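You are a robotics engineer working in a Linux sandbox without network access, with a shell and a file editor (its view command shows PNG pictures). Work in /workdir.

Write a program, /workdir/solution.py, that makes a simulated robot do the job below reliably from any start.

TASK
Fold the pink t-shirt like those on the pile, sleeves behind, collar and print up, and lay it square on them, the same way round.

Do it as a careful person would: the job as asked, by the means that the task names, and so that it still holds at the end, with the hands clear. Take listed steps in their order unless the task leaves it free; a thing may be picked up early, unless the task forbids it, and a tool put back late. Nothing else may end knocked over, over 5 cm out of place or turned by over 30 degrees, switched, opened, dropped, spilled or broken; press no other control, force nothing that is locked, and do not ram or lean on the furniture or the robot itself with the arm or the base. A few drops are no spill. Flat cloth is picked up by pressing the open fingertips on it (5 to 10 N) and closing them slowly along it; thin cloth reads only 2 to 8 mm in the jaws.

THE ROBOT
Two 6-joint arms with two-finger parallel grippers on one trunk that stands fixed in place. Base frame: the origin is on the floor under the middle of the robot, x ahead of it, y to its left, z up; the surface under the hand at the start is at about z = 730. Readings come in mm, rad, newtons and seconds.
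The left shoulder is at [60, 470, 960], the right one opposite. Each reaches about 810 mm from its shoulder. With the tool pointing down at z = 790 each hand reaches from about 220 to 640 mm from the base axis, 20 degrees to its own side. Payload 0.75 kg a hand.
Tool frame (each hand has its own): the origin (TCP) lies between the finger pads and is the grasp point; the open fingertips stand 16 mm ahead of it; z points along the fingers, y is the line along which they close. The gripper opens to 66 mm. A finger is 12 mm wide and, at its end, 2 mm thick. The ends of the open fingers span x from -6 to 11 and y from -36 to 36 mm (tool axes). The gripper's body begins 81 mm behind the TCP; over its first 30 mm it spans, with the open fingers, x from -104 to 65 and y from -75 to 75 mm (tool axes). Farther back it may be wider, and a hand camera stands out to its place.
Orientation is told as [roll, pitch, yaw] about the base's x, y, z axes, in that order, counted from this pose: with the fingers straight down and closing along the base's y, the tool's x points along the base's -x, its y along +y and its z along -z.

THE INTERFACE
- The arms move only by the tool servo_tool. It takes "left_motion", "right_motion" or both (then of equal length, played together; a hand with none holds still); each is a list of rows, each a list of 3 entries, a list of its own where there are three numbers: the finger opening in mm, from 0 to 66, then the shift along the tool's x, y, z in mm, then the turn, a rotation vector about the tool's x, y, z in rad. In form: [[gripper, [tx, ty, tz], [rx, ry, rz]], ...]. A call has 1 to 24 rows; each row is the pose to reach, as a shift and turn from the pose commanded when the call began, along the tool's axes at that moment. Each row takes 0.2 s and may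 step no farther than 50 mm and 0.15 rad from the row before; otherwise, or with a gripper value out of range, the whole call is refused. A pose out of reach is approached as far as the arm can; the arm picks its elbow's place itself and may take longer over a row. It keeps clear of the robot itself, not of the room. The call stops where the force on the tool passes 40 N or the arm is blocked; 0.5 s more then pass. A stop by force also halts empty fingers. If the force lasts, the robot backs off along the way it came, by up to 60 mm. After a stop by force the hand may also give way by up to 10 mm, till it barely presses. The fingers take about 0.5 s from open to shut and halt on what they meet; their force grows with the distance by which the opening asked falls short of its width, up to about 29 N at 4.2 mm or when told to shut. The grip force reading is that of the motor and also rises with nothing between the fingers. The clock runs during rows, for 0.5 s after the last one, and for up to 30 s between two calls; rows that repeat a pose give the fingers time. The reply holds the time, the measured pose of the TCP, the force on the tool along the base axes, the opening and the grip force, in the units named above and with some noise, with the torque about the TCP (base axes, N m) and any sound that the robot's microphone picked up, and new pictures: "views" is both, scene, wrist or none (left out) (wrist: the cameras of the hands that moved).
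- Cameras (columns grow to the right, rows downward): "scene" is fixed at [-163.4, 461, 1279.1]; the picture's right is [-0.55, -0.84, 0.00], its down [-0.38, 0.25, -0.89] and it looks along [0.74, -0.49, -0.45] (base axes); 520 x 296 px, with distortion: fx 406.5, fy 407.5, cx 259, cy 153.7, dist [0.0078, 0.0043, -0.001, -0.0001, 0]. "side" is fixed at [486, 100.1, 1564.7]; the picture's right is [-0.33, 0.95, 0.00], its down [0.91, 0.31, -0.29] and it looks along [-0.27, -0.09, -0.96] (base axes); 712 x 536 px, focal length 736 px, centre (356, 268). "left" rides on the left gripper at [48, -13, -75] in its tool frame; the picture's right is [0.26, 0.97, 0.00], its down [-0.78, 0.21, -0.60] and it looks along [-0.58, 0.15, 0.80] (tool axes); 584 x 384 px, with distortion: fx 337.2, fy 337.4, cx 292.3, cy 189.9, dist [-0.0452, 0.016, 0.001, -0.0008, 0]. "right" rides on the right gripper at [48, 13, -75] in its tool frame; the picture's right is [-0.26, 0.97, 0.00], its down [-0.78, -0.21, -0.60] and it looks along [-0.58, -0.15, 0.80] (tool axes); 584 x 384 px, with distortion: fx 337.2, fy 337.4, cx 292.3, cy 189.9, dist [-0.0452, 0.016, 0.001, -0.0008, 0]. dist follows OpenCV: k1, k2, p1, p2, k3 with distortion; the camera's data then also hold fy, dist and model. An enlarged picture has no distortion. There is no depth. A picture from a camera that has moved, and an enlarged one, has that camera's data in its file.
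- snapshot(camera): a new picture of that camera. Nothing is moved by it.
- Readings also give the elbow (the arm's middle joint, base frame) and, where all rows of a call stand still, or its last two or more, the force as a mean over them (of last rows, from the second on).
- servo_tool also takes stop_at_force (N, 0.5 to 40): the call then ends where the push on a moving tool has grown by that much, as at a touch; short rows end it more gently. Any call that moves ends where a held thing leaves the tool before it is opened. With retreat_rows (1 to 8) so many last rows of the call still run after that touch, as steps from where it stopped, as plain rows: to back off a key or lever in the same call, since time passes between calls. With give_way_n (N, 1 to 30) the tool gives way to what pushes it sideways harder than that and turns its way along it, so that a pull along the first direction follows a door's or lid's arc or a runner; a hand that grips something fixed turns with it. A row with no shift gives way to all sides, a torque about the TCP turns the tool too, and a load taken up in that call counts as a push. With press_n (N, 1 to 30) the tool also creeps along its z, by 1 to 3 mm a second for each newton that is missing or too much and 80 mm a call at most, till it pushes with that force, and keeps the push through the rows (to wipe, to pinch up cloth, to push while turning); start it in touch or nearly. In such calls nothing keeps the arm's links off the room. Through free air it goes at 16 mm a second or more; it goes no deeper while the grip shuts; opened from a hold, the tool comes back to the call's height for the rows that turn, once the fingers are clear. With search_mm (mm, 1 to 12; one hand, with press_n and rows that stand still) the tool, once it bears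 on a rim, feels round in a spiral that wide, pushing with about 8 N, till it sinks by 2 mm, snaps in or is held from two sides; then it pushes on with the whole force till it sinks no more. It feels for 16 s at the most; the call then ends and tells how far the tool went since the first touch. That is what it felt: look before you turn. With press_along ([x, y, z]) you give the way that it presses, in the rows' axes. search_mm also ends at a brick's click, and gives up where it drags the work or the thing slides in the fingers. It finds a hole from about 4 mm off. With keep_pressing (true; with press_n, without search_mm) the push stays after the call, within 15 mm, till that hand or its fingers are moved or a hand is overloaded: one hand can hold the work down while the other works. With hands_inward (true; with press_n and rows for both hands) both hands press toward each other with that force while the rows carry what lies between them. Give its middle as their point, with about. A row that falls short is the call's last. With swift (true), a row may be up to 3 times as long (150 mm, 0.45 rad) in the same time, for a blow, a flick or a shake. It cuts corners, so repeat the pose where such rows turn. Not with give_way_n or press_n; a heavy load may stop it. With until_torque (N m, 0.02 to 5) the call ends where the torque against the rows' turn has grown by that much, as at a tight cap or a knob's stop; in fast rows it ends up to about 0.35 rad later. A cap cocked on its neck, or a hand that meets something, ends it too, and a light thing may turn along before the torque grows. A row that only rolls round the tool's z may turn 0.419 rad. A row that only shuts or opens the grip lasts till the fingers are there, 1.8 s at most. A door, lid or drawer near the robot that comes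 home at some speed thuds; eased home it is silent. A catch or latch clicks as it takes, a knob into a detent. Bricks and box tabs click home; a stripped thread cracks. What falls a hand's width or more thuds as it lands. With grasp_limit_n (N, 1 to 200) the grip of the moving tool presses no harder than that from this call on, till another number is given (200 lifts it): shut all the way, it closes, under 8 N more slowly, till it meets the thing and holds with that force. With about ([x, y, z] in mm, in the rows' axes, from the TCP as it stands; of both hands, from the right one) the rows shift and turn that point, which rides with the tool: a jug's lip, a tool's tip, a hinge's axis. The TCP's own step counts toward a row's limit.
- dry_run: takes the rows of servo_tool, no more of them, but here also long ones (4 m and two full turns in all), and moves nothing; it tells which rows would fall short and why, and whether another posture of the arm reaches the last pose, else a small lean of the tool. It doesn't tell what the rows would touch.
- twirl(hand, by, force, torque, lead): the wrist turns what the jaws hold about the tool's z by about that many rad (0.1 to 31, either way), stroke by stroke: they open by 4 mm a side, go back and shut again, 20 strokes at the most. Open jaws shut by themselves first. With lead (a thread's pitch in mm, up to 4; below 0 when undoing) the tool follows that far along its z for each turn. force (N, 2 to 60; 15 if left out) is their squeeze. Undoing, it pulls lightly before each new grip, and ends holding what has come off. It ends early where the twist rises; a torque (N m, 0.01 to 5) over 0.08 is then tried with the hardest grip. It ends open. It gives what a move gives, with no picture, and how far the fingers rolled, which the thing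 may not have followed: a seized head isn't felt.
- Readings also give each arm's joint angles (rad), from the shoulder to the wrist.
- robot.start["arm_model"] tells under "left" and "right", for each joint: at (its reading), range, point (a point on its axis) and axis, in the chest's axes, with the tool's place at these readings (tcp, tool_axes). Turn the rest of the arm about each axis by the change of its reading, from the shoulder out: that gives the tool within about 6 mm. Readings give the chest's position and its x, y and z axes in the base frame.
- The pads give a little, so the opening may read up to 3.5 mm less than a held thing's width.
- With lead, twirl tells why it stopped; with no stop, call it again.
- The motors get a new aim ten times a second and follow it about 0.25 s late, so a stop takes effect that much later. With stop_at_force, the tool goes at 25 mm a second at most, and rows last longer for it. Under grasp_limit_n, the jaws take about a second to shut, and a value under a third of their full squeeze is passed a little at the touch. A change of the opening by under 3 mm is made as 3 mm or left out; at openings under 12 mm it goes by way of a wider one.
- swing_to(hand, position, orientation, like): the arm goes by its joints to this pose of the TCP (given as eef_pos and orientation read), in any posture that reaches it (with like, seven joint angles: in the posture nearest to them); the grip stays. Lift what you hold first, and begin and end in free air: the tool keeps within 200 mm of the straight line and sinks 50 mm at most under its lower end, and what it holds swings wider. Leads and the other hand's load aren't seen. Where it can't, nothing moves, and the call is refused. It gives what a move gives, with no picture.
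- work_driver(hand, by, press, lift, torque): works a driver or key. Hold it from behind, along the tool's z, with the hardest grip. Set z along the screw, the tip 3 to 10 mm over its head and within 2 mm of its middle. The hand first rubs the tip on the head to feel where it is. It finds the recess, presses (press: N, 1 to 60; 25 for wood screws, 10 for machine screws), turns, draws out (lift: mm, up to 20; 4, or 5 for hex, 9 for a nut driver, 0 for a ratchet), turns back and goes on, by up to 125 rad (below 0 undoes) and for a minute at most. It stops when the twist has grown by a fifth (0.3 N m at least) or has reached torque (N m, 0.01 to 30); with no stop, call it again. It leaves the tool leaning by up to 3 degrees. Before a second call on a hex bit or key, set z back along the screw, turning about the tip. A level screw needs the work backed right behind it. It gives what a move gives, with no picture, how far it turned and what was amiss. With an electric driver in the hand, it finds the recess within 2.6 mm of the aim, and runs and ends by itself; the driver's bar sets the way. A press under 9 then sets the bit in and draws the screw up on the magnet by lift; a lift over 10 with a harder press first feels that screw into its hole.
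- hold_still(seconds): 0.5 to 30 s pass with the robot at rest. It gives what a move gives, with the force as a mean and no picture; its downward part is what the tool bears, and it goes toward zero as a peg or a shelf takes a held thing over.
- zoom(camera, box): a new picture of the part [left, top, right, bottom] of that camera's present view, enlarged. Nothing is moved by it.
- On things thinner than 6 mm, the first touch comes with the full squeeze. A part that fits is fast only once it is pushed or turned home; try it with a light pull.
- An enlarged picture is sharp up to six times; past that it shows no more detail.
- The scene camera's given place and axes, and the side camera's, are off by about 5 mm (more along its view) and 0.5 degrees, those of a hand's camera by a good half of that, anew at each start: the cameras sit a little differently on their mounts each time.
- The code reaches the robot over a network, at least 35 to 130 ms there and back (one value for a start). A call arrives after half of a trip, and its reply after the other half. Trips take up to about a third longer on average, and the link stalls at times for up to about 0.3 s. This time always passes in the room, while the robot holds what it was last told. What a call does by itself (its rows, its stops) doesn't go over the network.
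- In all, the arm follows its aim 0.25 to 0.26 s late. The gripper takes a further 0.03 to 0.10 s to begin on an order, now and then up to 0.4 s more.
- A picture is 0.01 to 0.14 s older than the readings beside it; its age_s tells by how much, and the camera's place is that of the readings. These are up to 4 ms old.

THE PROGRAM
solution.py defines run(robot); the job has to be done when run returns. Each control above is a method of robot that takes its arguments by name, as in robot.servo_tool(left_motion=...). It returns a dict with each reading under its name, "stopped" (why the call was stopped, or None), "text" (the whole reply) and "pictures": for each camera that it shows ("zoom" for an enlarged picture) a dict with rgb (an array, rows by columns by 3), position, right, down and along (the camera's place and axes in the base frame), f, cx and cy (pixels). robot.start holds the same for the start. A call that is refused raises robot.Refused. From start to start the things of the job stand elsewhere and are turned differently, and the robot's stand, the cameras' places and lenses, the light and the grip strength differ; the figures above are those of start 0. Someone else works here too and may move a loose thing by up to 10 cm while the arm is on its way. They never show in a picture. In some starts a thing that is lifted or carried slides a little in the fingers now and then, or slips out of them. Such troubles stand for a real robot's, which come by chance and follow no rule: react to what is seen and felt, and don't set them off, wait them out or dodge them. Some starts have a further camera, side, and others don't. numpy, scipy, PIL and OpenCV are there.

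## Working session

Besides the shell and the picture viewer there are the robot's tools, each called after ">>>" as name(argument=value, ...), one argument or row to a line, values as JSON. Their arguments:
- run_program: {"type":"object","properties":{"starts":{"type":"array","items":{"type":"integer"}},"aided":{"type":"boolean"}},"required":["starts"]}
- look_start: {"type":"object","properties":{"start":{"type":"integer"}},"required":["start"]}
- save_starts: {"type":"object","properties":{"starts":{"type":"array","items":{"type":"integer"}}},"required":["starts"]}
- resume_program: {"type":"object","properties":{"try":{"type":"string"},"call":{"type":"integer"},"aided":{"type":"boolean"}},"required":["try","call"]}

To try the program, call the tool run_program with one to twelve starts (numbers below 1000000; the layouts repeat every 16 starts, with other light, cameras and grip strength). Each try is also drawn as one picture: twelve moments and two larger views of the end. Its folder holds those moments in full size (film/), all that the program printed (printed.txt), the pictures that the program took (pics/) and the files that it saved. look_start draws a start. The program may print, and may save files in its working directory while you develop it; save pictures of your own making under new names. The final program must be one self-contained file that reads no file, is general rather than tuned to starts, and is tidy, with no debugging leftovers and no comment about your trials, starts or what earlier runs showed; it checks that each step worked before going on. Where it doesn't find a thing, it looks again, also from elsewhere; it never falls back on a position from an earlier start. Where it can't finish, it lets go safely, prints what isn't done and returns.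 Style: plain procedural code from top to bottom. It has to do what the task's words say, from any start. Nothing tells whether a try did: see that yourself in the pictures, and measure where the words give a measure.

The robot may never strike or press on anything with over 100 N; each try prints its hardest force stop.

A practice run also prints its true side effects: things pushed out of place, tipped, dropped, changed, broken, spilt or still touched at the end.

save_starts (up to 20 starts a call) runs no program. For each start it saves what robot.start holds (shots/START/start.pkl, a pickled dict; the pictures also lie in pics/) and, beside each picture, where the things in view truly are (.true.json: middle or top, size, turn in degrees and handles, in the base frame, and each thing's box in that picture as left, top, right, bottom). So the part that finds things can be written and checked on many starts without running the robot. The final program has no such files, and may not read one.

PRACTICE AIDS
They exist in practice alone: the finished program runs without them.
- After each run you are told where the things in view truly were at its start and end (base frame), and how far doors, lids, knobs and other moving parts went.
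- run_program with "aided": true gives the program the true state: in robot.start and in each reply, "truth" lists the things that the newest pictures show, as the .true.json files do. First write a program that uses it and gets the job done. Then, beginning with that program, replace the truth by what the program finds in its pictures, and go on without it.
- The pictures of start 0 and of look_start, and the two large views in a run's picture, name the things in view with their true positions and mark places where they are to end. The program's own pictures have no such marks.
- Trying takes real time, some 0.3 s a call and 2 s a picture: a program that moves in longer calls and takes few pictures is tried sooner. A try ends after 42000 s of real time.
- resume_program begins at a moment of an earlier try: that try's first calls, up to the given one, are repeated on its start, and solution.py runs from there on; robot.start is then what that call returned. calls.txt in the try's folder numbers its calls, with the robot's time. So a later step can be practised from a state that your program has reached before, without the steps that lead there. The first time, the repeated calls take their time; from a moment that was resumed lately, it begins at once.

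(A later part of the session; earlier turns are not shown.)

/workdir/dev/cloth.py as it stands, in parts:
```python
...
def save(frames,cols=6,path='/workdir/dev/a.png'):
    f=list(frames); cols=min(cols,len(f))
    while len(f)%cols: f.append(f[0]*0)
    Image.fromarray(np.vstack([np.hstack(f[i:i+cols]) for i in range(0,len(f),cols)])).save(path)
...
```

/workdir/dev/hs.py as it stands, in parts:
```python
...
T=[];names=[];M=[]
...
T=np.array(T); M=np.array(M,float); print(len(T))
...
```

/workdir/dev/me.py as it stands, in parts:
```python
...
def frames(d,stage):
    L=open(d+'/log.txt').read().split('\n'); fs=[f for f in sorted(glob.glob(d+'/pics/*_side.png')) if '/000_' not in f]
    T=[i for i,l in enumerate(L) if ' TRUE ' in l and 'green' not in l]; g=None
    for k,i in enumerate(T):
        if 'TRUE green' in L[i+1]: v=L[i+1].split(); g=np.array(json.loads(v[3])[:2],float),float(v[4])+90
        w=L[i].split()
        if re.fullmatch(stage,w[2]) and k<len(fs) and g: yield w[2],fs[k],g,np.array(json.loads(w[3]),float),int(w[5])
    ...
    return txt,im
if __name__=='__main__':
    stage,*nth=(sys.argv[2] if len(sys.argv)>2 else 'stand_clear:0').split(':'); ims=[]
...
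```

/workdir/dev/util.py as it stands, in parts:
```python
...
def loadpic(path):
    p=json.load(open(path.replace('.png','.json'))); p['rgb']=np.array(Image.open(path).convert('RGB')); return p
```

>>> resume_program(
  try="064_start145",
  call=136,
  aided=true,
)

```text
start 145: the program ran to its end; ended at 185 s after 20 calls; force stops 0; side effects: shirt pile was pushed out of place; picture: runs/077_start145/film.png
truly, at the start (base frame, mm): stencilled pink t-shirt middle [463.0, 142.0, 732.0], its own corners (two of the hem, then the upper outer ends) [[226.0, 301.0, 732.0], [237.0, -32.0, 732.0], [586.0, -106.0, 733.0], [569.0, 398.0, 733.0]], the middle of its top edge [666.0, 149.0, 732.0], 100% lying open; folded green t-shirt middle [475.0, -313.0, 761.0], turned -61.0 degrees; folded yellow t-shirt middle [481.0, -309.0, 740.0], turned -64.0 degrees
truly, at the end (base frame, mm): stencilled pink t-shirt middle [380.0, -154.0, 789.0], its own corners (two of the hem, then the upper outer ends) [[437.0, -95.0, 780.0], [463.0, -159.0, 782.0], [425.0, -125.0, 794.0], [450.0, -125.0, 776.0]], the middle of its top edge [490.0, -108.0, 786.0], 26% lying open; shut orange tin middle [358.0, -608.0, 740.0], turned -110.0 degrees; shut green tin middle [407.0, -675.0, 740.0], turned -85.0 degrees; folded green t-shirt middle [388.0, -158.0, 761.0], turned -67.0 degrees; folded yellow t-shirt middle [399.0, -149.0, 740.0], turned -73.0 degrees
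L 8 {'STEPS': [('left', 385, [(155, 28), (120, 36), (98, 46), (75, 50)], 40, 18), ('left', 385, [(140, 40), (105, 46), (80, 50), (58, 52)], 40, 18)]}
t 185.0
```

```bash
cd /workdir/dev && cp core_075.py ../solution.py; rm -f a.png; python3 me.py 077 stand_clear; grep ' tip ' ../runs/077*/log.txt | tr '\n' ';'
```

```text
077_145 stand_clear size 222x237 w 175/191/222 edges L+44 R-10 N -0 F +8 out 26, 3 fill 0.80 neck 114, 17 h37 STEPS:[(left,385,[(155,28),(120,36),(98,46),
077_145 stand_clear size 217x236 w 174/187/217 edges L+38 R-10 N -2 F +8 out 27, 2 fill 0.80 neck 112, 13 h41 STEPS:[(left,385,[(155,28),(120,36),(98,46),
077_145 stand_clear size 201x233 w 172/177/199 edges L+20 R -8 N -4 F +8 out 21, 4 fill 0.81 neck 113,  6 h47 STEPS:[(left,385,[(155,28),(120,36),(98,46),
166.5 tip [382,124] 28.17;167.5 tip [385,101] 46.37;168.5 tip [386,75] 48.87;178.7 tip [385,109] 39.06;179.7 tip [387,80] 49.28;180.8 tip [385,58] 52.40;
```

View /workdir/dev/a.png

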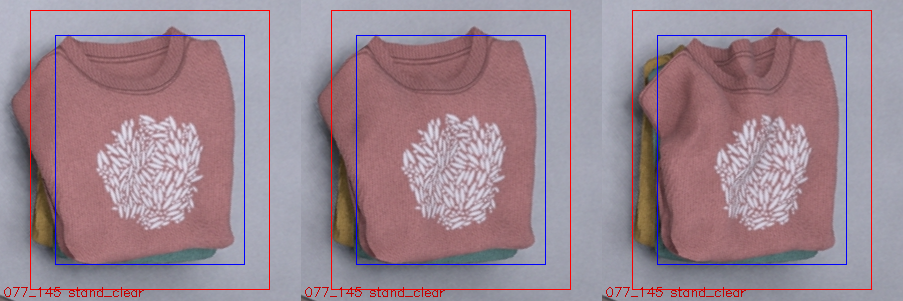

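```bash
cd /workdir/dev && for f in core_028 core_042 core_048 core_050 core_052 core_055 core_059 core_064 core_068; do echo "$f: $(grep -A1 '^SIDE_FOLDS' $f.py | tr -d ' \n' | cut -c1-150) $(grep -E '^(HALF_FOLD|PINCH_TILT|RISE_LEAN)' $f.py | tr -d ' ' | tr '\n' ' ')"; done; ls ../runs | cut -c1-3 | uniq -c | awk '$1>3{printf "%s(%s) ",$2,$1}'; echo; for r in 048 049 050 055 059 060 061 062 068; do ls ../runs/$r* >/dev/null 2>&1 && python3 me.py $r stand_clear:0 2>/dev/null | sed -E 's/size //; s/edges //; s/ fill [0-9.]+//' | cut -c1-125; done
```

```text
core_028:  
core_042: SIDE_FOLDS=((76,69,[(148,163),(126,121),(62,46),(12,17),(-16,12)]),(78,78,[(145,158),(123,116),(42,54),(4,24),(-8,12)])) HALF_FOLD=209 PINCH_TILT,HANG_TILT=36,49 
core_048: SIDE_FOLDS=((68,69,[(148,163),(126,121),(62,46),(12,17),(-16,12)]),(73,76,[(145,158),(123,116),(42,54),(4,24),(-8,12)])) HALF_FOLD=209 PINCH_TILT,HANG_TILT=36,49 
core_050: SIDE_FOLDS=((73,69,[(160,177),(134,130),(62,46),(12,17),(-16,12)]),(78,74,[(145,158),(123,116),(42,54),(4,24),(-8,12)])) HALF_FOLD=209 PINCH_TILT,HANG_TILT=36,49 
core_052: SIDE_FOLDS=((68,68,[(148,163),(126,121),(62,46),(12,17),(-16,12)]),(74,75,[(145,158),(123,116),(42,54),(4,24),(-8,12)])) RISE_LEAN,FALL_LEAN=35,28 HALF_FOLD=209 PINCH_TILT,HANG_TILT=36,49 
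core_055: SIDE_FOLDS=((69,62,[(148,163),(126,121),(62,46),(12,17),(-16,12)]),(75,72,[(145,158),(123,116),(42,54),(4,24),(-8,12)])) RISE_LEAN,FALL_LEAN=35,28 HALF_FOLD=209 PINCH_TILT,HANG_TILT=36,49 
core_059: SIDE_FOLDS=((70,70,[(148,163),(126,121),(62,46),(12,17),(-16,12)]),(75,76,[(145,158),(123,116),(42,54),(4,24),(-8,12)])) RISE_LEAN,FALL_LEAN=35,28 HALF_FOLD,GRIP_TURN=210,-3 PINCH_TILT,HANG_TILT=36,49 
core_064: SIDE_FOLDS=((70,70,[(148,163),(126,121),(62,46),(12,17),(-16,12)]),(75,76,[(145,158),(123,116),(42,54),(4,24),(-8,12)])) RISE_LEAN,FALL_LEAN=35,28 HALF_FOLD,GRIP_TURN=216,-4 PINCH_TILT,HANG_TILT,STRETCH=36,49,3 
core_068: SIDE_FOLDS=((70,70,[(148,163),(126,121),(62,46),(12,17),(-16,12)]),(75,76,[(145,158),(123,116),(42,54),(4,24),(-8,12)])) RISE_LEAN,FALL_LEAN=35,28 HALF_FOLD,GRIP_TURN=216,-4 PINCH_TILT,HANG_TILT,STRETCH=36,49,3 
006(4) 008(12) 009(6) 010(12) 011(6) 012(4) 013(12) 014(12) 017(12) 023(12) 024(12) 025(12) 026(12) 028(12) 029(12) 038(12) 042(12) 043(12) 044(12) 048(12) 049(12) 050(12) 052(12) 055(12) 059(12) 060(12) 061(12) 064(12) 068(12) 075(12) 
048_62  204x232 w 171/183/203 L+12 R +4 N -0 F +4 out 14, 6 neck 101,  9 h41 
048_75  180x243 w 159/169/179 L-10 R +0 N +8 F +6 out  6, 4 neck 105,-17 h39 
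048_83  181x230 w 174/174/180 L -4 R -4 N +6 F -4 out  5, 1 neck 101, -3 h46 CUT 
048_91  205x235 w 172/188/205 L +8 R +8 N -4 F+10 out 12, 4 neck 112, -8 h36 
048_92  188x239 w 163/180/187 L -8 R +6 N -2 F+12 out  2, 6 neck 105,-13 h40 
048_95  213x241 w 174/196/213 L+12 R+12 N +4 F +8 out 14, 4 neck 101,-25 h36 
048_96  205x246 w 173/186/202 L +6 R+10 N +4 F+14 out 10, 9 neck 110,-13 h41 
048_97  144x232 w 130/132/134 L-14 R-32 N+18 F-14 out  5, 7 neck  97,-10 h45 CUT 
048_98  179x237 w 162/170/179 L -8 R -2 N+10 F -2 out  3, 7 neck  99, 11 h43 CUT 
048_104  183x226 w 163/170/183 L -2 R -4 N +2 F -4 out  5, 8 neck  88, -4 h46 
048_105  201x229 w 179/189/199 L+12 R +0 N +2 F -2 out  8, 3 neck  97,  3 h36 CUT 
048_106  203x234 w 171/185/202 L +8 R +6 N+10 F -6 out 11, 7 neck 100,-13 h42 
049_99  192x240 w 177/182/191 L +4 R -0 N +4 F +8 out  5, 4 neck 104,-19 h40 
049_107  196x225 w 170/188/196 L +4 R +4 N -2 F -2 out  7, 3 neck  93, -0 h45 
049_108  199x245 w 174/185/199 L +6 R +4 N +6 F+10 out  4,11 neck 107,-21 h39 
049_109  178x234 w 154/168/176 L-10 R -2 N+10 F -6 out  4, 7 neck  89,-11 h46 
049_110  194x235 w 161/180/193 L +0 R +4 N +2 F +4 out  8, 6 neck 103, -6 h38 
049_111  171x231 w 164/164/171 L-10 R -8 N -0 F +2 out  4, 2 neck  99, -4 h42 
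049_112  199x240 w 176/190/195 L +8 R +2 N +4 F +6 out  7, 4 neck  95,-19 h44 
049_113  205x227 w 186/191/204 L+16 R -0 N +2 F -4 out 10, 5 neck  84,-28 h42 
049_114  193x227 w 156/179/193 L+12 R -8 N +6 F -8 out  9, 4 neck  86,  4 h39 CUT 
049_116  218x237 w 179/202/217 L+18 R+12 N+10 F -2 out  9, 6 neck 101, -1 h38 CUT 
049_117  198x223 w 163/186/197 L +2 R +8 N +8 F-14 out  4,10 neck  91, -3 h44 
049_118  194x235 w 186/182/188 L -6 R+10 N +4 F +2 out  4, 9 neck  95, -9 h40 
050_115  187x224 w 161/174/187 L -4 R +2 N +4 F-10 out  9, 6 neck  93, -3 h45 
050_119  224x237 w 182/199/224 L+20 R+16 N +8 F +0 out 18, 6 neck 105,-24 h44 
050_120  186x234 w 163/177/185 L -4 R +0 N +6 F -2 out  5, 3 neck  95, -8 h46 
050_121  187x230 w 166/178/184 L +2 R -4 N +4 F -2 out  5, 5 neck  87,  5 h45 CUT 
050_122  198x231 w 195/193/198 L +6 R +4 N +2 F +0 out  2, 3 neck  98,-12 h37 CUT 
050_123  196x227 w 163/179/195 L+14 R -8 N +4 F -6 out 13, 6 neck  93, -3 h40 
050_124  195x246 w 168/183/192 L -2 R +8 N -8 F+24 out  8, 6 neck 115,-23 h38 
050_125  185x237 w 166/169/181 L +2 R -6 N+14 F -6 out  3,13 neck  93, -8 h44 
050_126  300x300 w 300/300/300 L+56 R+56 N+36 F+36 out  0, 0 neck 161,624 h-18 CUT 
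050_127  187x241 w 168/178/187 L -2 R -0 N+12 F -0 out  5, 4 neck  96,-10 h42 
050_128  213x237 w 180/197/213 L+12 R+12 N+10 F -2 out  9, 5 neck 101,-14 h36 
050_129  222x232 w 179/203/216 L+32 R +2 N +8 F -6 out 16, 7 neck  91,  5 h39 
055_95  221x243 w 167/194/221 L+22 R+10 N+10 F +4 out 23, 7 neck 101,-22 h37 
055_116  217x241 w 171/196/212 L+20 R +8 N +8 F +4 out 15,10 neck 107, -8 h43 
055_130  203x237 w 160/183/202 L +0 R+14 N+14 F -6 out  9,14 neck  94, -7 h37 
055_131  205x230 w 168/182/205 L+16 R +0 N+10 F -8 out 14, 9 neck  98,-14 h41 
055_132  200x237 w 178/185/200 L+12 R -0 N+14 F -6 out 13, 1 neck  91,-11 h42 
055_133  192x224 w 161/178/191 L +0 R +2 N +4 F-10 out  4, 7 neck  94,-15 h36 
055_134  203x251 w 166/180/203 L +6 R +8 N+10 F+12 out 17, 5 neck 117, -6 h41 
055_135  205x235 w 168/181/205 L+12 R +4 N+10 F -4 out 17, 6 neck 104,-12 h41 
055_136  195x229 w 157/173/193 L+24 R-18 N +2 F -2 out 15, 6 neck  95,  4 h39 
055_137  182x236 w 164/165/182 L +0 R -8 N +2 F +4 out  8, 6 neck 102,  3 h45 
055_138  201x218 w 165/170/189 L+10 R +2 N -6 F -6 out 15, 7 neck 107,-18 h43 CUT 
055_139  200x244 w 160/186/198 L+10 R +2 N+12 F +2 out 11, 4 neck  98,-13 h40 
059_130  203x238 w 170/186/201 L +2 R+12 N+10 F -2 out  9, 8 neck 101,-12 h32 
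059_131  216x233 w 178/196/213 L+22 R +6 N+10 F -6 out 13, 8 neck 104, -5 h40 
059_132  190x254 w 180/178/183 L-14 R+14 N+14 F+12 out  8, 5 neck 110,-28 h40 
059_133  199x230 w 182/190/198 L +2 R +8 N +8 F -6 out  2, 7 neck  96, -4 h38 
059_134  195x254 w 182/186/195 L -2 R +8 N+16 F +8 out  5, 4 neck  96,-15 h39 
059_135  175x230 w 165/168/172 L-16 R +2 N+16 F-14 out  2, 5 neck  95,  5 h47 
059_136  185x228 w 165/179/185 L -2 R -2 N +0 F -2 out  4, 3 neck  98,-15 h37 
059_137  186x234 w 165/174/184 L +4 R -6 N +4 F +0 out  7, 3 neck  83, 16 h41 
059_138  204x216 w 177/180/201 L +8 R +8 N -0 F-12 out 10, 8 neck 102,-21 h34 CUT 
059_139  178x244 w 161/162/177 L -8 R -2 N +8 F +6 out 10, 5 neck  91,-11 h40 
059_140  189x230 w 173/181/189 L +2 R -2 N -4 F +4 out  2, 5 neck  96, -8 h42 
059_141  202x231 w 170/180/201 L +8 R +6 N +6 F -4 out 16, 6 neck  94,-12 h38 
060_130  194x227 w 162/180/193 L +4 R +0 N +8 F-10 out 10, 4 neck  91, -4 h42 STRETCH:-5
060_131  191x235 w 153/173/190 L+26 R-24 N+12 F -6 out 17, 1 neck  97, 38 h39 STRETCH:-5
060_132  196x250 w 162/174/196 L+16 R -8 N+12 F+10 out 19, 2 neck 110,  3 h43 STRETCH:-5
060_133  195x232 w 161/166/194 L+10 R -4 N +2 F +0 out 19, 5 neck  90,  1 h50 STRETCH:-5
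060_134  173x246 w 162/166/172 L-14 R -2 N +6 F+12 out  1, 6 neck 119,  3 h46 STRETCH:-5
060_135  185x217 w 171/173/185 L -4 R +0 N +2 F-14 out  6, 4 neck  93, -6 h53 STRETCH:-5
060_136  209x224 w 158/181/208 L+14 R +6 N -6 F +0 out 14, 8 neck  99,-29 h38 STRETCH:-5
060_137  197x236 w 167/178/194 L+10 R -2 N -6 F+14 out 12, 7 neck 114,  7 h38 STRETCH:-5
060_138  196x213 w 166/168/183 L +6 R +2 N -4 F-12 out 17,10 neck  93, -8 h47 CUT STRETCH:-5
060_139  165x226 w 148/151/155 L-26 R +2 N +2 F -6 out  9, 6 neck  80, -6 h53 STRETCH:-5
060_140  198x225 w 175/184/196 L+16 R -6 N -8 F +4 out 11, 2 neck  96,  3 h37 STRETCH:-5
060_141  203x233 w 155/165/190 L+24 R-10 N +2 F +2 out 28,10 neck  94, 19 h42 STRETCH:-5
061_130  217x232 w 175/189/217 L +6 R+22 N -2 F +4 out 20, 9 neck 108,-18 h43 STRETCH:4
061_131  204x226 w 168/185/204 L+24 R -8 N +8 F-10 out 11, 8 neck 101, 15 h37 STRETCH:4
061_132  183x247 w 170/172/181 L -4 R -2 N +8 F+10 out  8, 3 neck 108,  4 h45 STRETCH:4
061_133  207x232 w 175/188/205 L +8 R+10 N +2 F +2 out  9,10 neck 107, -7 h37 STRETCH:4
061_134  205x254 w 183/188/197 L+18 R -2 N+10 F+14 out 13, 4 neck 117, 11 h38 STRETCH:4
061_135  202x229 w 181/191/197 L +8 R +6 N +8 F -8 out  9, 3 neck 100, -8 h35 STRETCH:4
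061_136  181x222 w 165/171/181 L +2 R-10 N -4 F -2 out  5, 4 neck  98,  6 h50 STRETCH:4
061_137  199x237 w 175/186/199 L +4 R +6 N -4 F+12 out  6, 8 neck 109, -6 h38 STRETCH:4
061_138  188x217 w 167/172/188 L -4 R +4 N -8 F -4 out  6, 9 neck  91,-29 h41 CUT STRETCH:4
061_139  190x240 w 161/177/189 L -4 R +4 N+14 F -4 out  8, 5 neck  91, -2 h40 STRETCH:4
061_140  201x227 w 185/192/198 L +4 R +8 N-10 F +8 out  5, 6 neck 104, -7 h38 STRETCH:4
061_141  217x222 w 171/186/216 L+20 R +8 N -6 F -2 out 22, 8 neck  93,  2 h34 STRETCH:4
062_130  217x232 w 175/189/217 L +6 R+22 N -2 F +4 out 20, 9 neck 108,-18 h43 NUDGES:[((383,383),92,37,18,16),((383,383),8
068_142  204x230 w 171/193/204 L +8 R +8 N +2 F -0 out  3, 9 neck  98, -1 h43 
068_143  199x233 w 179/184/196 L +6 R +4 N +8 F -4 out  6,10 neck  95,  2 h44 
068_144  203x224 w 172/188/198 L +4 R+10 N +6 F-10 out 13, 6 neck  92, -9 h42 
068_145  204x237 w 188/187/190 L+20 R -4 N +8 F +0 out  8,14 neck 104, 12 h38 
068_146  202x229 w 167/186/201 L+12 R +2 N -0 F +0 out  9, 7 neck  98, -3 h44 
068_147  209x234 w 174/182/209 L+10 R+10 N +6 F -0 out 22, 3 neck 107,  1 h41 
068_148  202x226 w 179/192/202 L+12 R +0 N +8 F-10 out  3, 7 neck  98,-21 h46 
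068_149  206x242 w 173/190/206 L+18 R -2 N+12 F +0 out 10, 4 neck  96,  9 h40 
068_150  193x221 w 183/183/192 L +0 R +4 N-12 F +4 out  2, 6 neck  90,-26 h46 
```

```bash
cd /workdir/dev && cat hs.py | head -40; echo ----; head -30 h1.py; echo ----; grep -E ' TRUE |slide_shirt|fold_side|pinch' ../runs/061_start141/log.txt | grep -v green | cut -c1-200
```

```text
# hs.py RUNS -> true corners relative to the hands at each carry stage
import sys,glob,re,json,numpy as np
from me import frames,measure
T=[];names=[];M=[]
for run in sys.argv[1].split(','):
  for d in sorted(glob.glob(f'../runs/{run}_*'),key=lambda d:int(d.split('start')[1])):
    L=open(d+'/log.txt').read().split('\n'); rows=[]; hands=None; seen=False
    for l in L:
        m=re.search(r'l(\[[^\]]*\])w.* r(\[[^\]]*\])w',l)
        if m: hands=np.array([json.loads(m[1]),json.loads(m[2])],float)
        if ' draw_pile (' in l: seen=True
        if seen and ' pinch (' in l: pinch=hands; rows=[]; C=last
        if ' TRUE ' in l and 'green' not in l:
            last=np.array(json.loads(l.split()[3]),float)
            if 'TRUE carry' in l:
                def rel(C,hands):
                    ev=(hands[0]-hands[1])[:2]; ev/=np.linalg.norm(ev); D=C-hands.mean(0); return np.c_[D[:,:2]@ev,D[:,:2]@[ev[1],-ev[0]],D[:,2]]
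                if not rows: rows.append(rel(C,pinch))
                rows.append(rel(last,hands))
    if len(rows)!=6: continue
    T.append(rows); names.append(d[8:].replace('start',''))
    F=list(frames(d,'stand_clear'))[:1]; t=measure(*F[0][1:])[0]; M.append([float(x) for x in re.findall(r'[-+]?\d+\.?\d*',t)[:14]]+['CUT' in t])
T=np.array(T); M=np.array(M,float); print(len(T))
for k,s in enumerate(('strip','130','top','landed','low','down')):
    print('%7s'%s,' | '.join('%s v%4.0f±%2.0f u%4.0f z%4.0f±%2.0f'%(n,T[:,k,i,0].mean(),T[:,k,i,0].std(),T[:,k,i,1].mean(),T[:,k,i,2].mean(),T[:,k,i,2].std()) for i,n in((0,'hemL'),(1,'hemR'),(3,'slvL'),(2,'slvR'),(4,'neck'))))
np.savez('hs.npz',T=T,M=M,names=names)
if len(sys.argv)>2:
    for n,t,m in zip(names,T,M): print(n,'W%3d L%+3d R%+3d'%(m[0],m[5],m[6]),' | '.join(' '.join('%4.0f'%t[k,i,0] for i in(0,1,3,2,4)) for k in(0,2,3,5)))
----
# h1.py RUN_start,... -> one line of true lateral positions per run, plus the final measure; a.png
import sys,glob,re,json,numpy as np,cv2
from me import frames,measure,Image
ims=[]
for nm in sys.argv[1].split(','):
  for d in sorted(glob.glob(f'../runs/{nm}*')):
    L=open(d+'/log.txt').read().split('\n'); rows=[]; seen=False
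    for l in L:
        m=re.search(r'l(\[[^\]]*\])w.* r(\[[^\]]*\])w',l)
        if m: hands=np.array([json.loads(m[1]),json.loads(m[2])],float)
        if ' pinch (' in l: rows=[]
        if 'TRUE carry' in l:
            ev=(hands[0]-hands[1])[:2]; ev/=np.linalg.norm(ev); rows.append((np.array(json.loads(l.split()[3]),float)-hands.mean(0))[:,:2]@ev)
    F=list(frames(d,'stand_clear'))[:1]; t,im=measure(*F[0][1:]); n=d[8:].replace('start',''); note=open(d+'/printed.txt').readline().strip().replace("'",'').split('{')[-1][:-1].replace(' ','')[:60]
    print(n,' | '.join(' '.join('%3.0f'%r[i] for i in(0,1,3,2,4)) for r in (rows[0],rows[1],rows[-1])),'|',t[5:],note); cv2.putText(im,n,(3,296),0,.42,(200,0,0)); ims.append(im)
c=min(6,len(ims))
while len(ims)%c: ims.append(ims[0]*0)
Image.fromarray(np.vstack([np.hstack(ims[i:i+c]) for i in range(0,len(ims),c)])).save('a.png')
----
  7.0   TRUE survey [[305,103,732],[239,-223,732],[562,-375,733],[661,120,733],[698,-145,732]] [499,-105,732] 738
 12.1   TRUE find_pile [[305,103,732],[239,-223,732],[562,-375,733],[661,120,733],[698,-145,732]] [499,-105,732] 738
 26.9 slide_shirt (S(485,-102,-11,0,89,0,0,2),[440,20],-11.28) -> S(436,9,-11,0,89,0,10,2)
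 26.9   TRUE slide_shirt [[265,218,732],[204,-102,732],[516,-259,732],[609,232,732],[649,-32,732]] [456,10,732] 737
 43.7 slide_shirt (S(436,9,-11,0,89,0,10,2),[400,40],90) -> S(389,47,87,0,89,0,10,2)
 43.7   TRUE slide_shirt [[220,-163,732],[549,-176,732],[655,158,732],[188,177,689],[409,253,732]] [398,56,732] 737
 54.9 pinch ({l[305,222],r[289,-142]},44,2.50,2,6,[0,0]) -> True
 65.0 fold_side (S(389,47,87,0,89,0,10,2)) -> S(376,52,87,1,77,5,0,10)
 65.0   TRUE fold_side [[352,-171,732],[544,-176,732],[646,161,732],[435,172,731],[400,256,732]] [422,58,735] 754
 77.5 pinch ({l[482,218],r[462,-156]},44,2.50,10,6,[0,0]) -> True
 88.0 fold_side (S(376,52,87,1,77,5,0,10)) -> S(380,41,89,2,83,5,0,10)
 88.0   TRUE fold_side [[372,-172,732],[406,-171,732],[349,180,735],[440,166,731],[399,251,732]] [386,57,738] 759
103.1 slide_shirt (S(380,41,89,2,83,5,0,10),[420,118],5) -> S(436,115,9,2,83,2,0,10)
103.1   TRUE slide_shirt [[224,87,732],[222,65,732],[561,172,735],[561,81,731],[640,134,732]] [446,115,738] 753
120.2   TRUE draw_pile [[224,87,732],[222,65,732],[561,172,735],[561,81,731],[640,134,732]] [446,115,738] 753
135.4 pinch ({l[421,155],r[428,73]},50,4.40,10,7) -> True
137.1   TRUE carry [[324,113,732],[324,87,731],[493,169,741],[475,77,731],[574,119,736]] [448,116,778] 868
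141.2   TRUE carry [[512,-73,853],[551,-113,863],[531,-56,910],[550,-107,903],[561,-86,861]] [537,-93,966] 1073
146.2   TRUE carry [[453,-94,773],[481,-142,775],[462,-80,820],[479,-129,811],[497,-113,774]] [467,-117,878] 985
149.9   TRUE carry [[458,-94,774],[480,-143,780],[445,-85,798],[457,-134,785],[505,-112,766]] [403,-136,798] 860
152.2   TRUE carry [[454,-87,779],[468,-145,790],[426,-87,798],[447,-134,787],[477,-117,774]] [381,-144,786] 808
152.2   TRUE held [[454,-87,779],[468,-145,790],[426,-87,798],[446,-134,787],[477,-117,774]] [381,-144,786] 808
166.0   TRUE lay_on_pile [[457,-88,778],[471,-143,786],[429,-85,797],[448,-134,786],[480,-113,774]] [383,-142,786] 806
168.9   TRUE stand_clear [[457,-88,778],[471,-143,786],[429,-85,797],[448,-134,786],[480,-113,774]] [383,-142,786] 806
185.5   TRUE push_pile [[550,-446,778],[574,-497,786],[522,-448,797],[550,-492,786],[578,-465,774]] [488,-514,786] 806
192.0   TRUE stand_clear [[550,-446,778],[574,-497,786],[522,-448,797],[550,-492,786],[578,-465,774]] [488,-514,786] 806
```

```bash
cd /workdir/dev && cat > sq.py <<'E'
# sq.py RUN_start,... -> per run: the strip on the table and the landing stages, upright, from the side camera
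import sys,glob,numpy as np,cv2
from me import *
def plane(f,c,h,z,u0,u1,w=140):
    p=loadpic(f); a=np.radians(h); E=np.array([[np.cos(a),np.sin(a)],[-np.sin(a),np.cos(a)]])
    U,V=np.meshgrid(np.arange(u1,u0,-1.),np.arange(w,-w,-1.),indexing='ij'); P=np.dstack([c+np.dstack([U,V])@E,0*U+z])-p['position']
    D=P@p['along']; return cv2.remap(np.array(p['rgb'],np.uint8),(p['f']*(P@p['right'])/D+p['cx']).astype('f4'),(p['f']*(P@p['down'])/D+p['cy']).astype('f4'),cv2.INTER_LINEAR)
def allframes(d):
    L=open(d+'/log.txt').read().split('\n'); fs=[f for f in sorted(glob.glob(d+'/pics/*_side.png')) if '/000_' not in f]
    return [(l.split()[2],f,np.array(json.loads(l.split()[3]),float),np.array(json.loads(l.split()[4]),float)) for l,f in zip([l for l in L if ' TRUE ' in l and 'green' not in l],fs)]
if __name__=='__main__':
  rows=[]
  for nm in sys.argv[1].split(','):
    d='../runs/'+nm.replace('_','_start'); A=allframes(d); g=list(frames(d,'stand_clear'))[0][2]; ims=[]
    for tag,f,C,c in [a for a in A if a[0]=='fold_side']+[[a for a in A if a[0]=='slide_shirt'][-1]]:
        h=np.degrees(np.arctan2(*(C[4,:2]-c[:2])[::-1])); ims.append(plane(f,C[4,:2],h,742,-260,40))
    K=[a for a in A if a[0]=='carry'][-3:]+[[a for a in A if a[0]=='stand_clear'][0]]
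    ims+=[plane(f,g[0],g[1],786,-130,170) for _,f,_,_ in K]
    r=np.hstack(ims); cv2.putText(r,nm,(3,296),0,.5,(200,0,0)); rows.append(r)
  Image.fromarray(np.vstack(rows)).save('a.png')
E
rm -f a.png; python3 sq.py 061_141,061_130,055_95,068_147,061_140
```

```text
(no output)
```

View /workdir/dev/a.png

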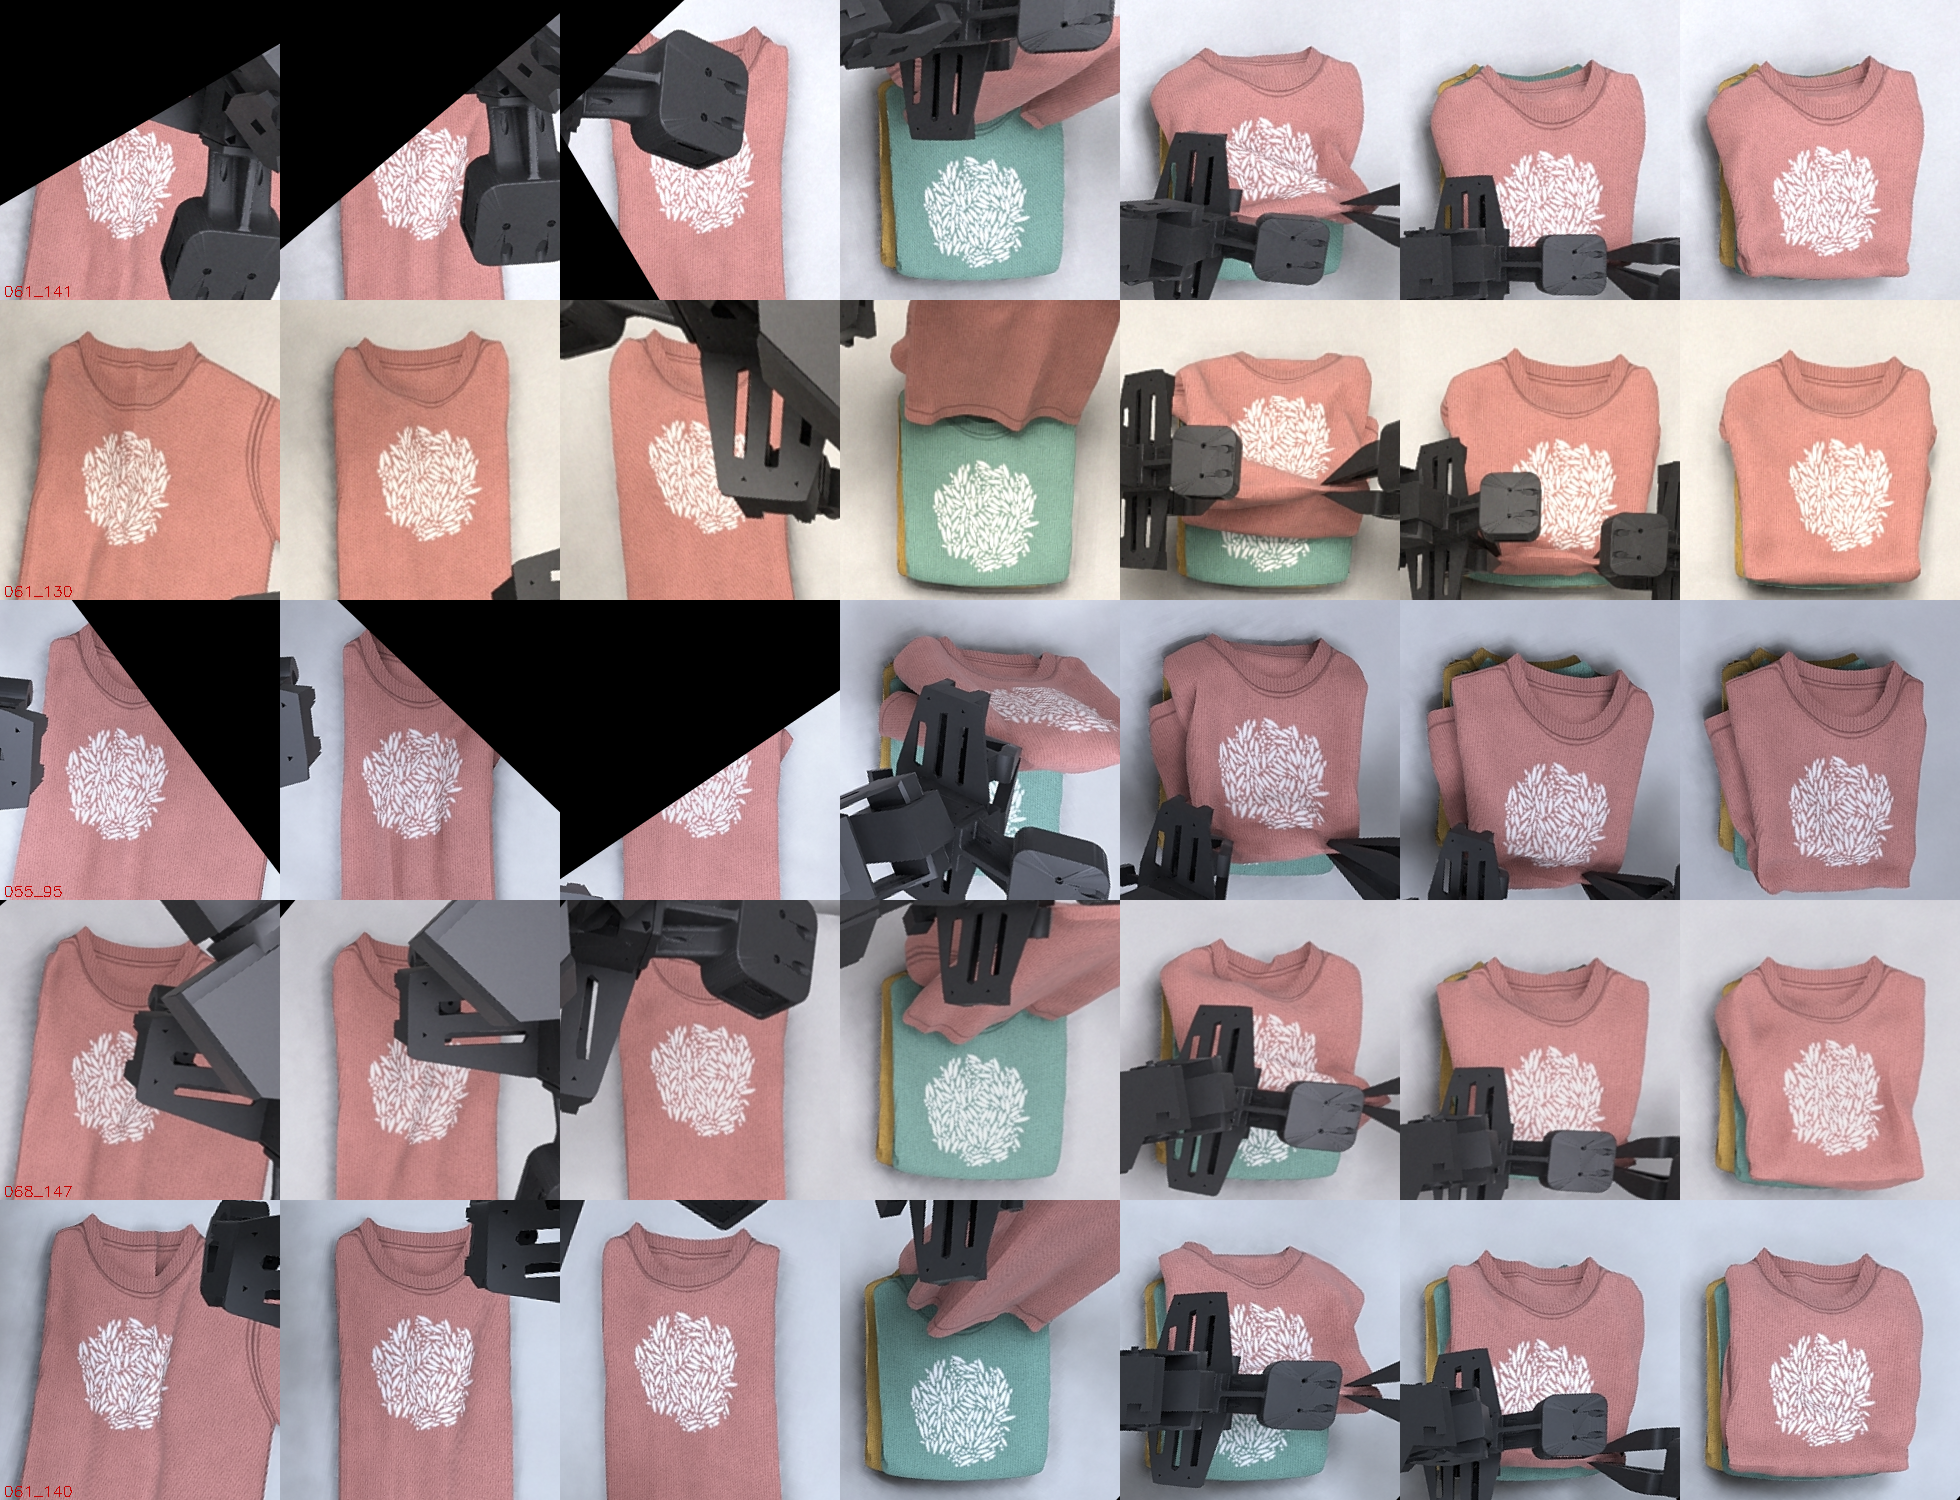

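```bash
cd /workdir/dev && python3 hs.py 059,061,068; python3 - <<'E'
import numpy as np
z=np.load('hs.npz'); T,M,N=z['T'],z['M'],z['names']
# M: W,L,w1,w2,w3,L,R,N,F,outL,outR,fill,necku,neckv
print('outL %.1f±%.1f outR %.1f±%.1f  L %.1f±%.1f R %.1f±%.1f W %.1f±%.1f wfold %.1f'%(M[:,9].mean(),M[:,9].std(),M[:,10].mean(),M[:,10].std(),M[:,5].mean(),M[:,5].std(),M[:,6].mean(),M[:,6].std(),M[:,0].mean(),M[:,0].std(),M[:,2].mean()))
for k,s in enumerate(('strip','130','top','landed','low','down')):
    f={n:T[:,k,i,0] for i,n in((0,'hemL'),(1,'hemR'),(3,'slvL'),(2,'slvR'),(4,'neck'))}
    f['slvL-neck']=f['slvL']-f['neck']; f['slvR-neck']=f['slvR']-f['neck']
    print('%7s'%s,' '.join('%s %+.2f/%+.2f'%(n,np.corrcoef(v,M[:,9])[0,1],np.corrcoef(v,M[:,0])[0,1]) for n,v in f.items()))
E
grep -A40 ' pinch ({l\[421' ../runs/061_start141/log.txt | grep -E '^ *[0-9.]+     \.' | cut -c1-110 | head -24
```

```text
24
  strip hemL v   8±11 u-203 z -21± 2 | hemR v -42± 8 u-206 z -21± 2 | slvL v -33±36 u 138 z -22± 2 | slvR v  41±11 u 138 z -17± 3 | neck v   4± 8 u 218 z -21± 2
    130 hemL v  26±12 u-116 z-122± 1 | hemR v -28±10 u-118 z-122± 1 | slvL v -34±33 u  49 z-123± 1 | slvR v  41±12 u  62 z-112± 4 | neck v  -6±13 u 143 z-122± 1
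    top hemL v  25±15 u -13 z-192± 9 | hemR v -29±12 u  -6 z-194± 8 | slvL v -16±14 u -10 z-159±10 | slvR v  30±10 u  15 z-143± 9 | neck v  -9±16 u  25 z-205± 8
 landed hemL v  31±16 u -13 z-191± 9 | hemR v -33±14 u  -5 z-195± 6 | slvL v -13±15 u -10 z-162±10 | slvR v  35±11 u  13 z-144±10 | neck v  -6±15 u  34 z-200± 4
    low hemL v  32±17 u 103 z -72± 2 | hemR v -41±17 u 106 z -69± 3 | slvL v -12±15 u  85 z -67± 6 | slvR v  37±12 u 104 z -60± 7 | neck v  -7±17 u 158 z -79±10
   down hemL v  35±19 u 147 z -15± 3 | hemR v -41±17 u 148 z -13± 5 | slvL v -11±16 u 127 z -12± 6 | slvR v  40±14 u 133 z  -1± 5 | neck v  -5±13 u 191 z -17± 4
outL 8.8±5.1 outR 6.0±2.2  L 3.7±10.0 R 4.1±7.2 W 196.5±11.8 wfold 172.7
  strip hemL -0.40/-0.08 hemR +0.16/+0.05 slvL -0.16/+0.01 slvR +0.14/+0.32 neck -0.09/+0.05 slvL-neck -0.14/+0.00 slvR-neck +0.35/+0.45
    130 hemL -0.38/-0.20 hemR +0.24/+0.06 slvL -0.14/+0.02 slvR +0.20/+0.25 neck -0.22/-0.27 slvL-neck -0.05/+0.11 slvR-neck +0.52/+0.66
    top hemL +0.36/+0.58 hemR -0.07/-0.45 slvL +0.12/+0.26 slvR +0.04/-0.08 neck +0.11/-0.05 slvL-neck -0.00/+0.18 slvR-neck -0.10/-0.00
 landed hemL +0.23/+0.39 hemR -0.16/-0.56 slvL +0.02/+0.19 slvR -0.11/-0.29 neck -0.08/-0.21 slvL-neck +0.06/+0.24 slvR-neck -0.00/-0.01
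    low hemL +0.21/+0.36 hemR -0.15/-0.50 slvL +0.03/+0.26 slvR -0.09/-0.18 neck -0.10/-0.21 slvL-neck +0.08/+0.29 slvR-neck +0.03/+0.09
   down hemL +0.27/+0.41 hemR -0.12/-0.44 slvL +0.07/+0.34 slvR -0.02/-0.07 neck -0.06/-0.03 slvL-neck +0.08/+0.24 slvR-neck +0.03/-0.05
137.1     . 5  l[436,161,857]w6.2/24F[-1,-2,-3] r[444,70,855]w5.6/28F[1,2,-4]
141.2     . 15  l[513,-49,1061]w5.9/24F[-7,8,-3] r[542,-144,1059]w5.3/28F[9,4,2]
142.3     . 2  l[504,-58,1024]w5.9/24F[10,-9,1] r[530,-150,1035]w5.3/28F[11,3,1]
143.3     . 2  l[482,-62,1017]w5.9/23F[7,-8,0] r[512,-153,1018]w5.3/28F[9,4,0]
144.2     . 2  l[464,-67,998]w5.9/23F[8,-7,-1] r[494,-156,997]w5.3/28F[8,2,-2]
145.3     . 2  l[450,-73,977]w5.9/24F[7,-7,0] r[477,-162,976]w5.3/28F[7,2,0]
146.2     . 1  l[445,-74,972]w5.9/24F[6,-6,-1] r[473,-162,973]w5.3/27F[8,2,0]
147.6     . 3  l[404,-89,938]w5.9/24F[5,-6,1] r[436,-175,935]w5.3/27F[6,2,-2]
148.8     . 3  l[370,-102,896]w5.9/24F[2,-1,2] r[396,-187,883]w5.3/27F[7,1,-2]
149.9     . 3  l[331,-111,841]w5.9/24F[1,-1,2] r[359,-199,848]w5.3/28F[4,2,0]
151.2     . 3  l[302,-118,807]w5.9/24F[-2,6,1] r[330,-211,807]w5.3/28F[4,2,-4]
152.2     . 2  l[287,-126,792]w5.9/24F[-2,7,3] r[315,-215,791]w5.3/27F[4,2,-2]
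154.0     . 2  l[288,-125,792]w23.9/0F[0,4,0] r[314,-216,791]w24.2/0F[3,1,0]
155.5     . 4  l[276,-106,840]w23.9/0F[4,-7,-2] r[311,-240,850]w24.2/0F[2,2,-3]
157.2     . 5  l[381,2,850]w45.9/0F[-4,5,0] r[471,-263,845]w46.2/0F[-6,-2,1]
158.3     . 3  l[387,0,791]w45.9/0F[0,-1,2] r[478,-263,787]w46.2/0F[-2,-1,1]
159.3     . 2  l[385,4,769]w45.9/0F[1,0,2] r[475,-260,769]w46.2/0F[2,-1,2]
```

```bash
cd /workdir/dev && ls -la --time-style=+%d_%H:%M *.py | awk '{print $6,$7}' | sort | head -75 | tr '\n' ' '; echo; for f in e1 e2 e3 e4 e5 e6 e7 e8; do echo "== $f"; grep -E '^\s*#|^def ' $f.py | cut -c1-170 | head -14; done; head -8 core_013.py
```

```text
01_00:23 st_017_start24.py 01_00:23 x2.py 01_00:45 pk.py 01_02:08 fk.py 01_03:09 gr.py 01_03:11 v3.py 01_05:23 ft.py 01_05:26 core_024.py 01_09:07 hg.py 01_09:08 st_026_start23.py 01_09:08 x3.py 01_09:28 zf.py 01_09:29 v4.py 01_11:09 cl.py 01_11:09 tp.py 01_11:10 core_028.py 01_12:26 ov.py 01_12:27 st_029_start36.py 01_12:56 wl.py 01_13:00 st_029_start37.py 01_13:00 tb.py 01_13:00 xf.py 01_13:13 zm.py 01_13:33 core_029.py 01_15:22 xl.py 01_15:23 st_038_start61.py 01_15:41 st_038_start48.py 01_17:06 core_042.py 01_17:38 sk.py 01_17:39 core_043.py 01_18:22 geo.py 01_18:22 me.py 01_18:22 vw.py 01_18:23 fp.py 01_18:23 st_044_start83.py 01_18:29 xh.py 01_18:40 hp.py 01_18:44 cmp.py 01_19:14 core_048.py 01_19:15 fl.py 01_19:41 core_049.py 01_20:08 core_050.py 01_20:09 st_050_start126.py 01_20:09 xp.py 01_20:16 core_052.py 01_20:48 cm.py 01_20:50 rc.py 01_20:50 st_052_start130.py 01_20:50 st_052_start133.py 01_20:50 st_052_start136.py 01_20:50 st_052_start138.py 01_21:13 wv.py 01_21:14 hs.py 01_21:15 core_055.py 01_21:53 hq.py 01_21:54 cn.py 01_21:54 st_055_start95.py 01_21:54 xt.py 01_22:07 h1.py 01_22:14 st_055_start116.py 01_22:15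 lo.py 01_22:15 lo2.py 01_22:30 core_059.py 01_23:01 nu.py 02_01:43 ep.py 02_02:07 st_061_start130.py 02_02:07 xn.py 02_02:35 pl.py 02_02:35 st_061_start141.py 02_03:17 core_064.py 02_04:14 pr.py 02_04:14 st_064_start145.py 02_04:14 st_064_start147.py 02_04:49 v5.py 02_05:27 tg.py 
== e1
def run(robot):
== e2
def run(robot):
== e3
def extra(r):
def dry(**goals):
def run(robot):
== e4
def run(robot):
== e5
def run(robot):
== e6
def rotate90(xc):
def flipfold(mode,va=94):
def overfold(mode,va=94):
def run(robot):
== e7
def underfold(sg,edge,V,va=103,op=44):
def halffold(near,far,pile,v=72,uf=214,op=50):
def tow(pile,v=72,z=80):
def run(robot):
== e8
def pile_truth(tag):
def run(robot):
"""Fold the pink t-shirt like those on the pile and lay it square on them.

The shirt is turned across the table, both sides are folded under, and the
strip is lifted by its middle and laid on the pile, the hem half underneath.
That takes both hands, so the pile is drawn within their reach and then put back.

Lengths are in mm and headings in degrees. A place on a shirt is (u, v): u runs
from the hem to the collar and v to the left of the middle line.
```

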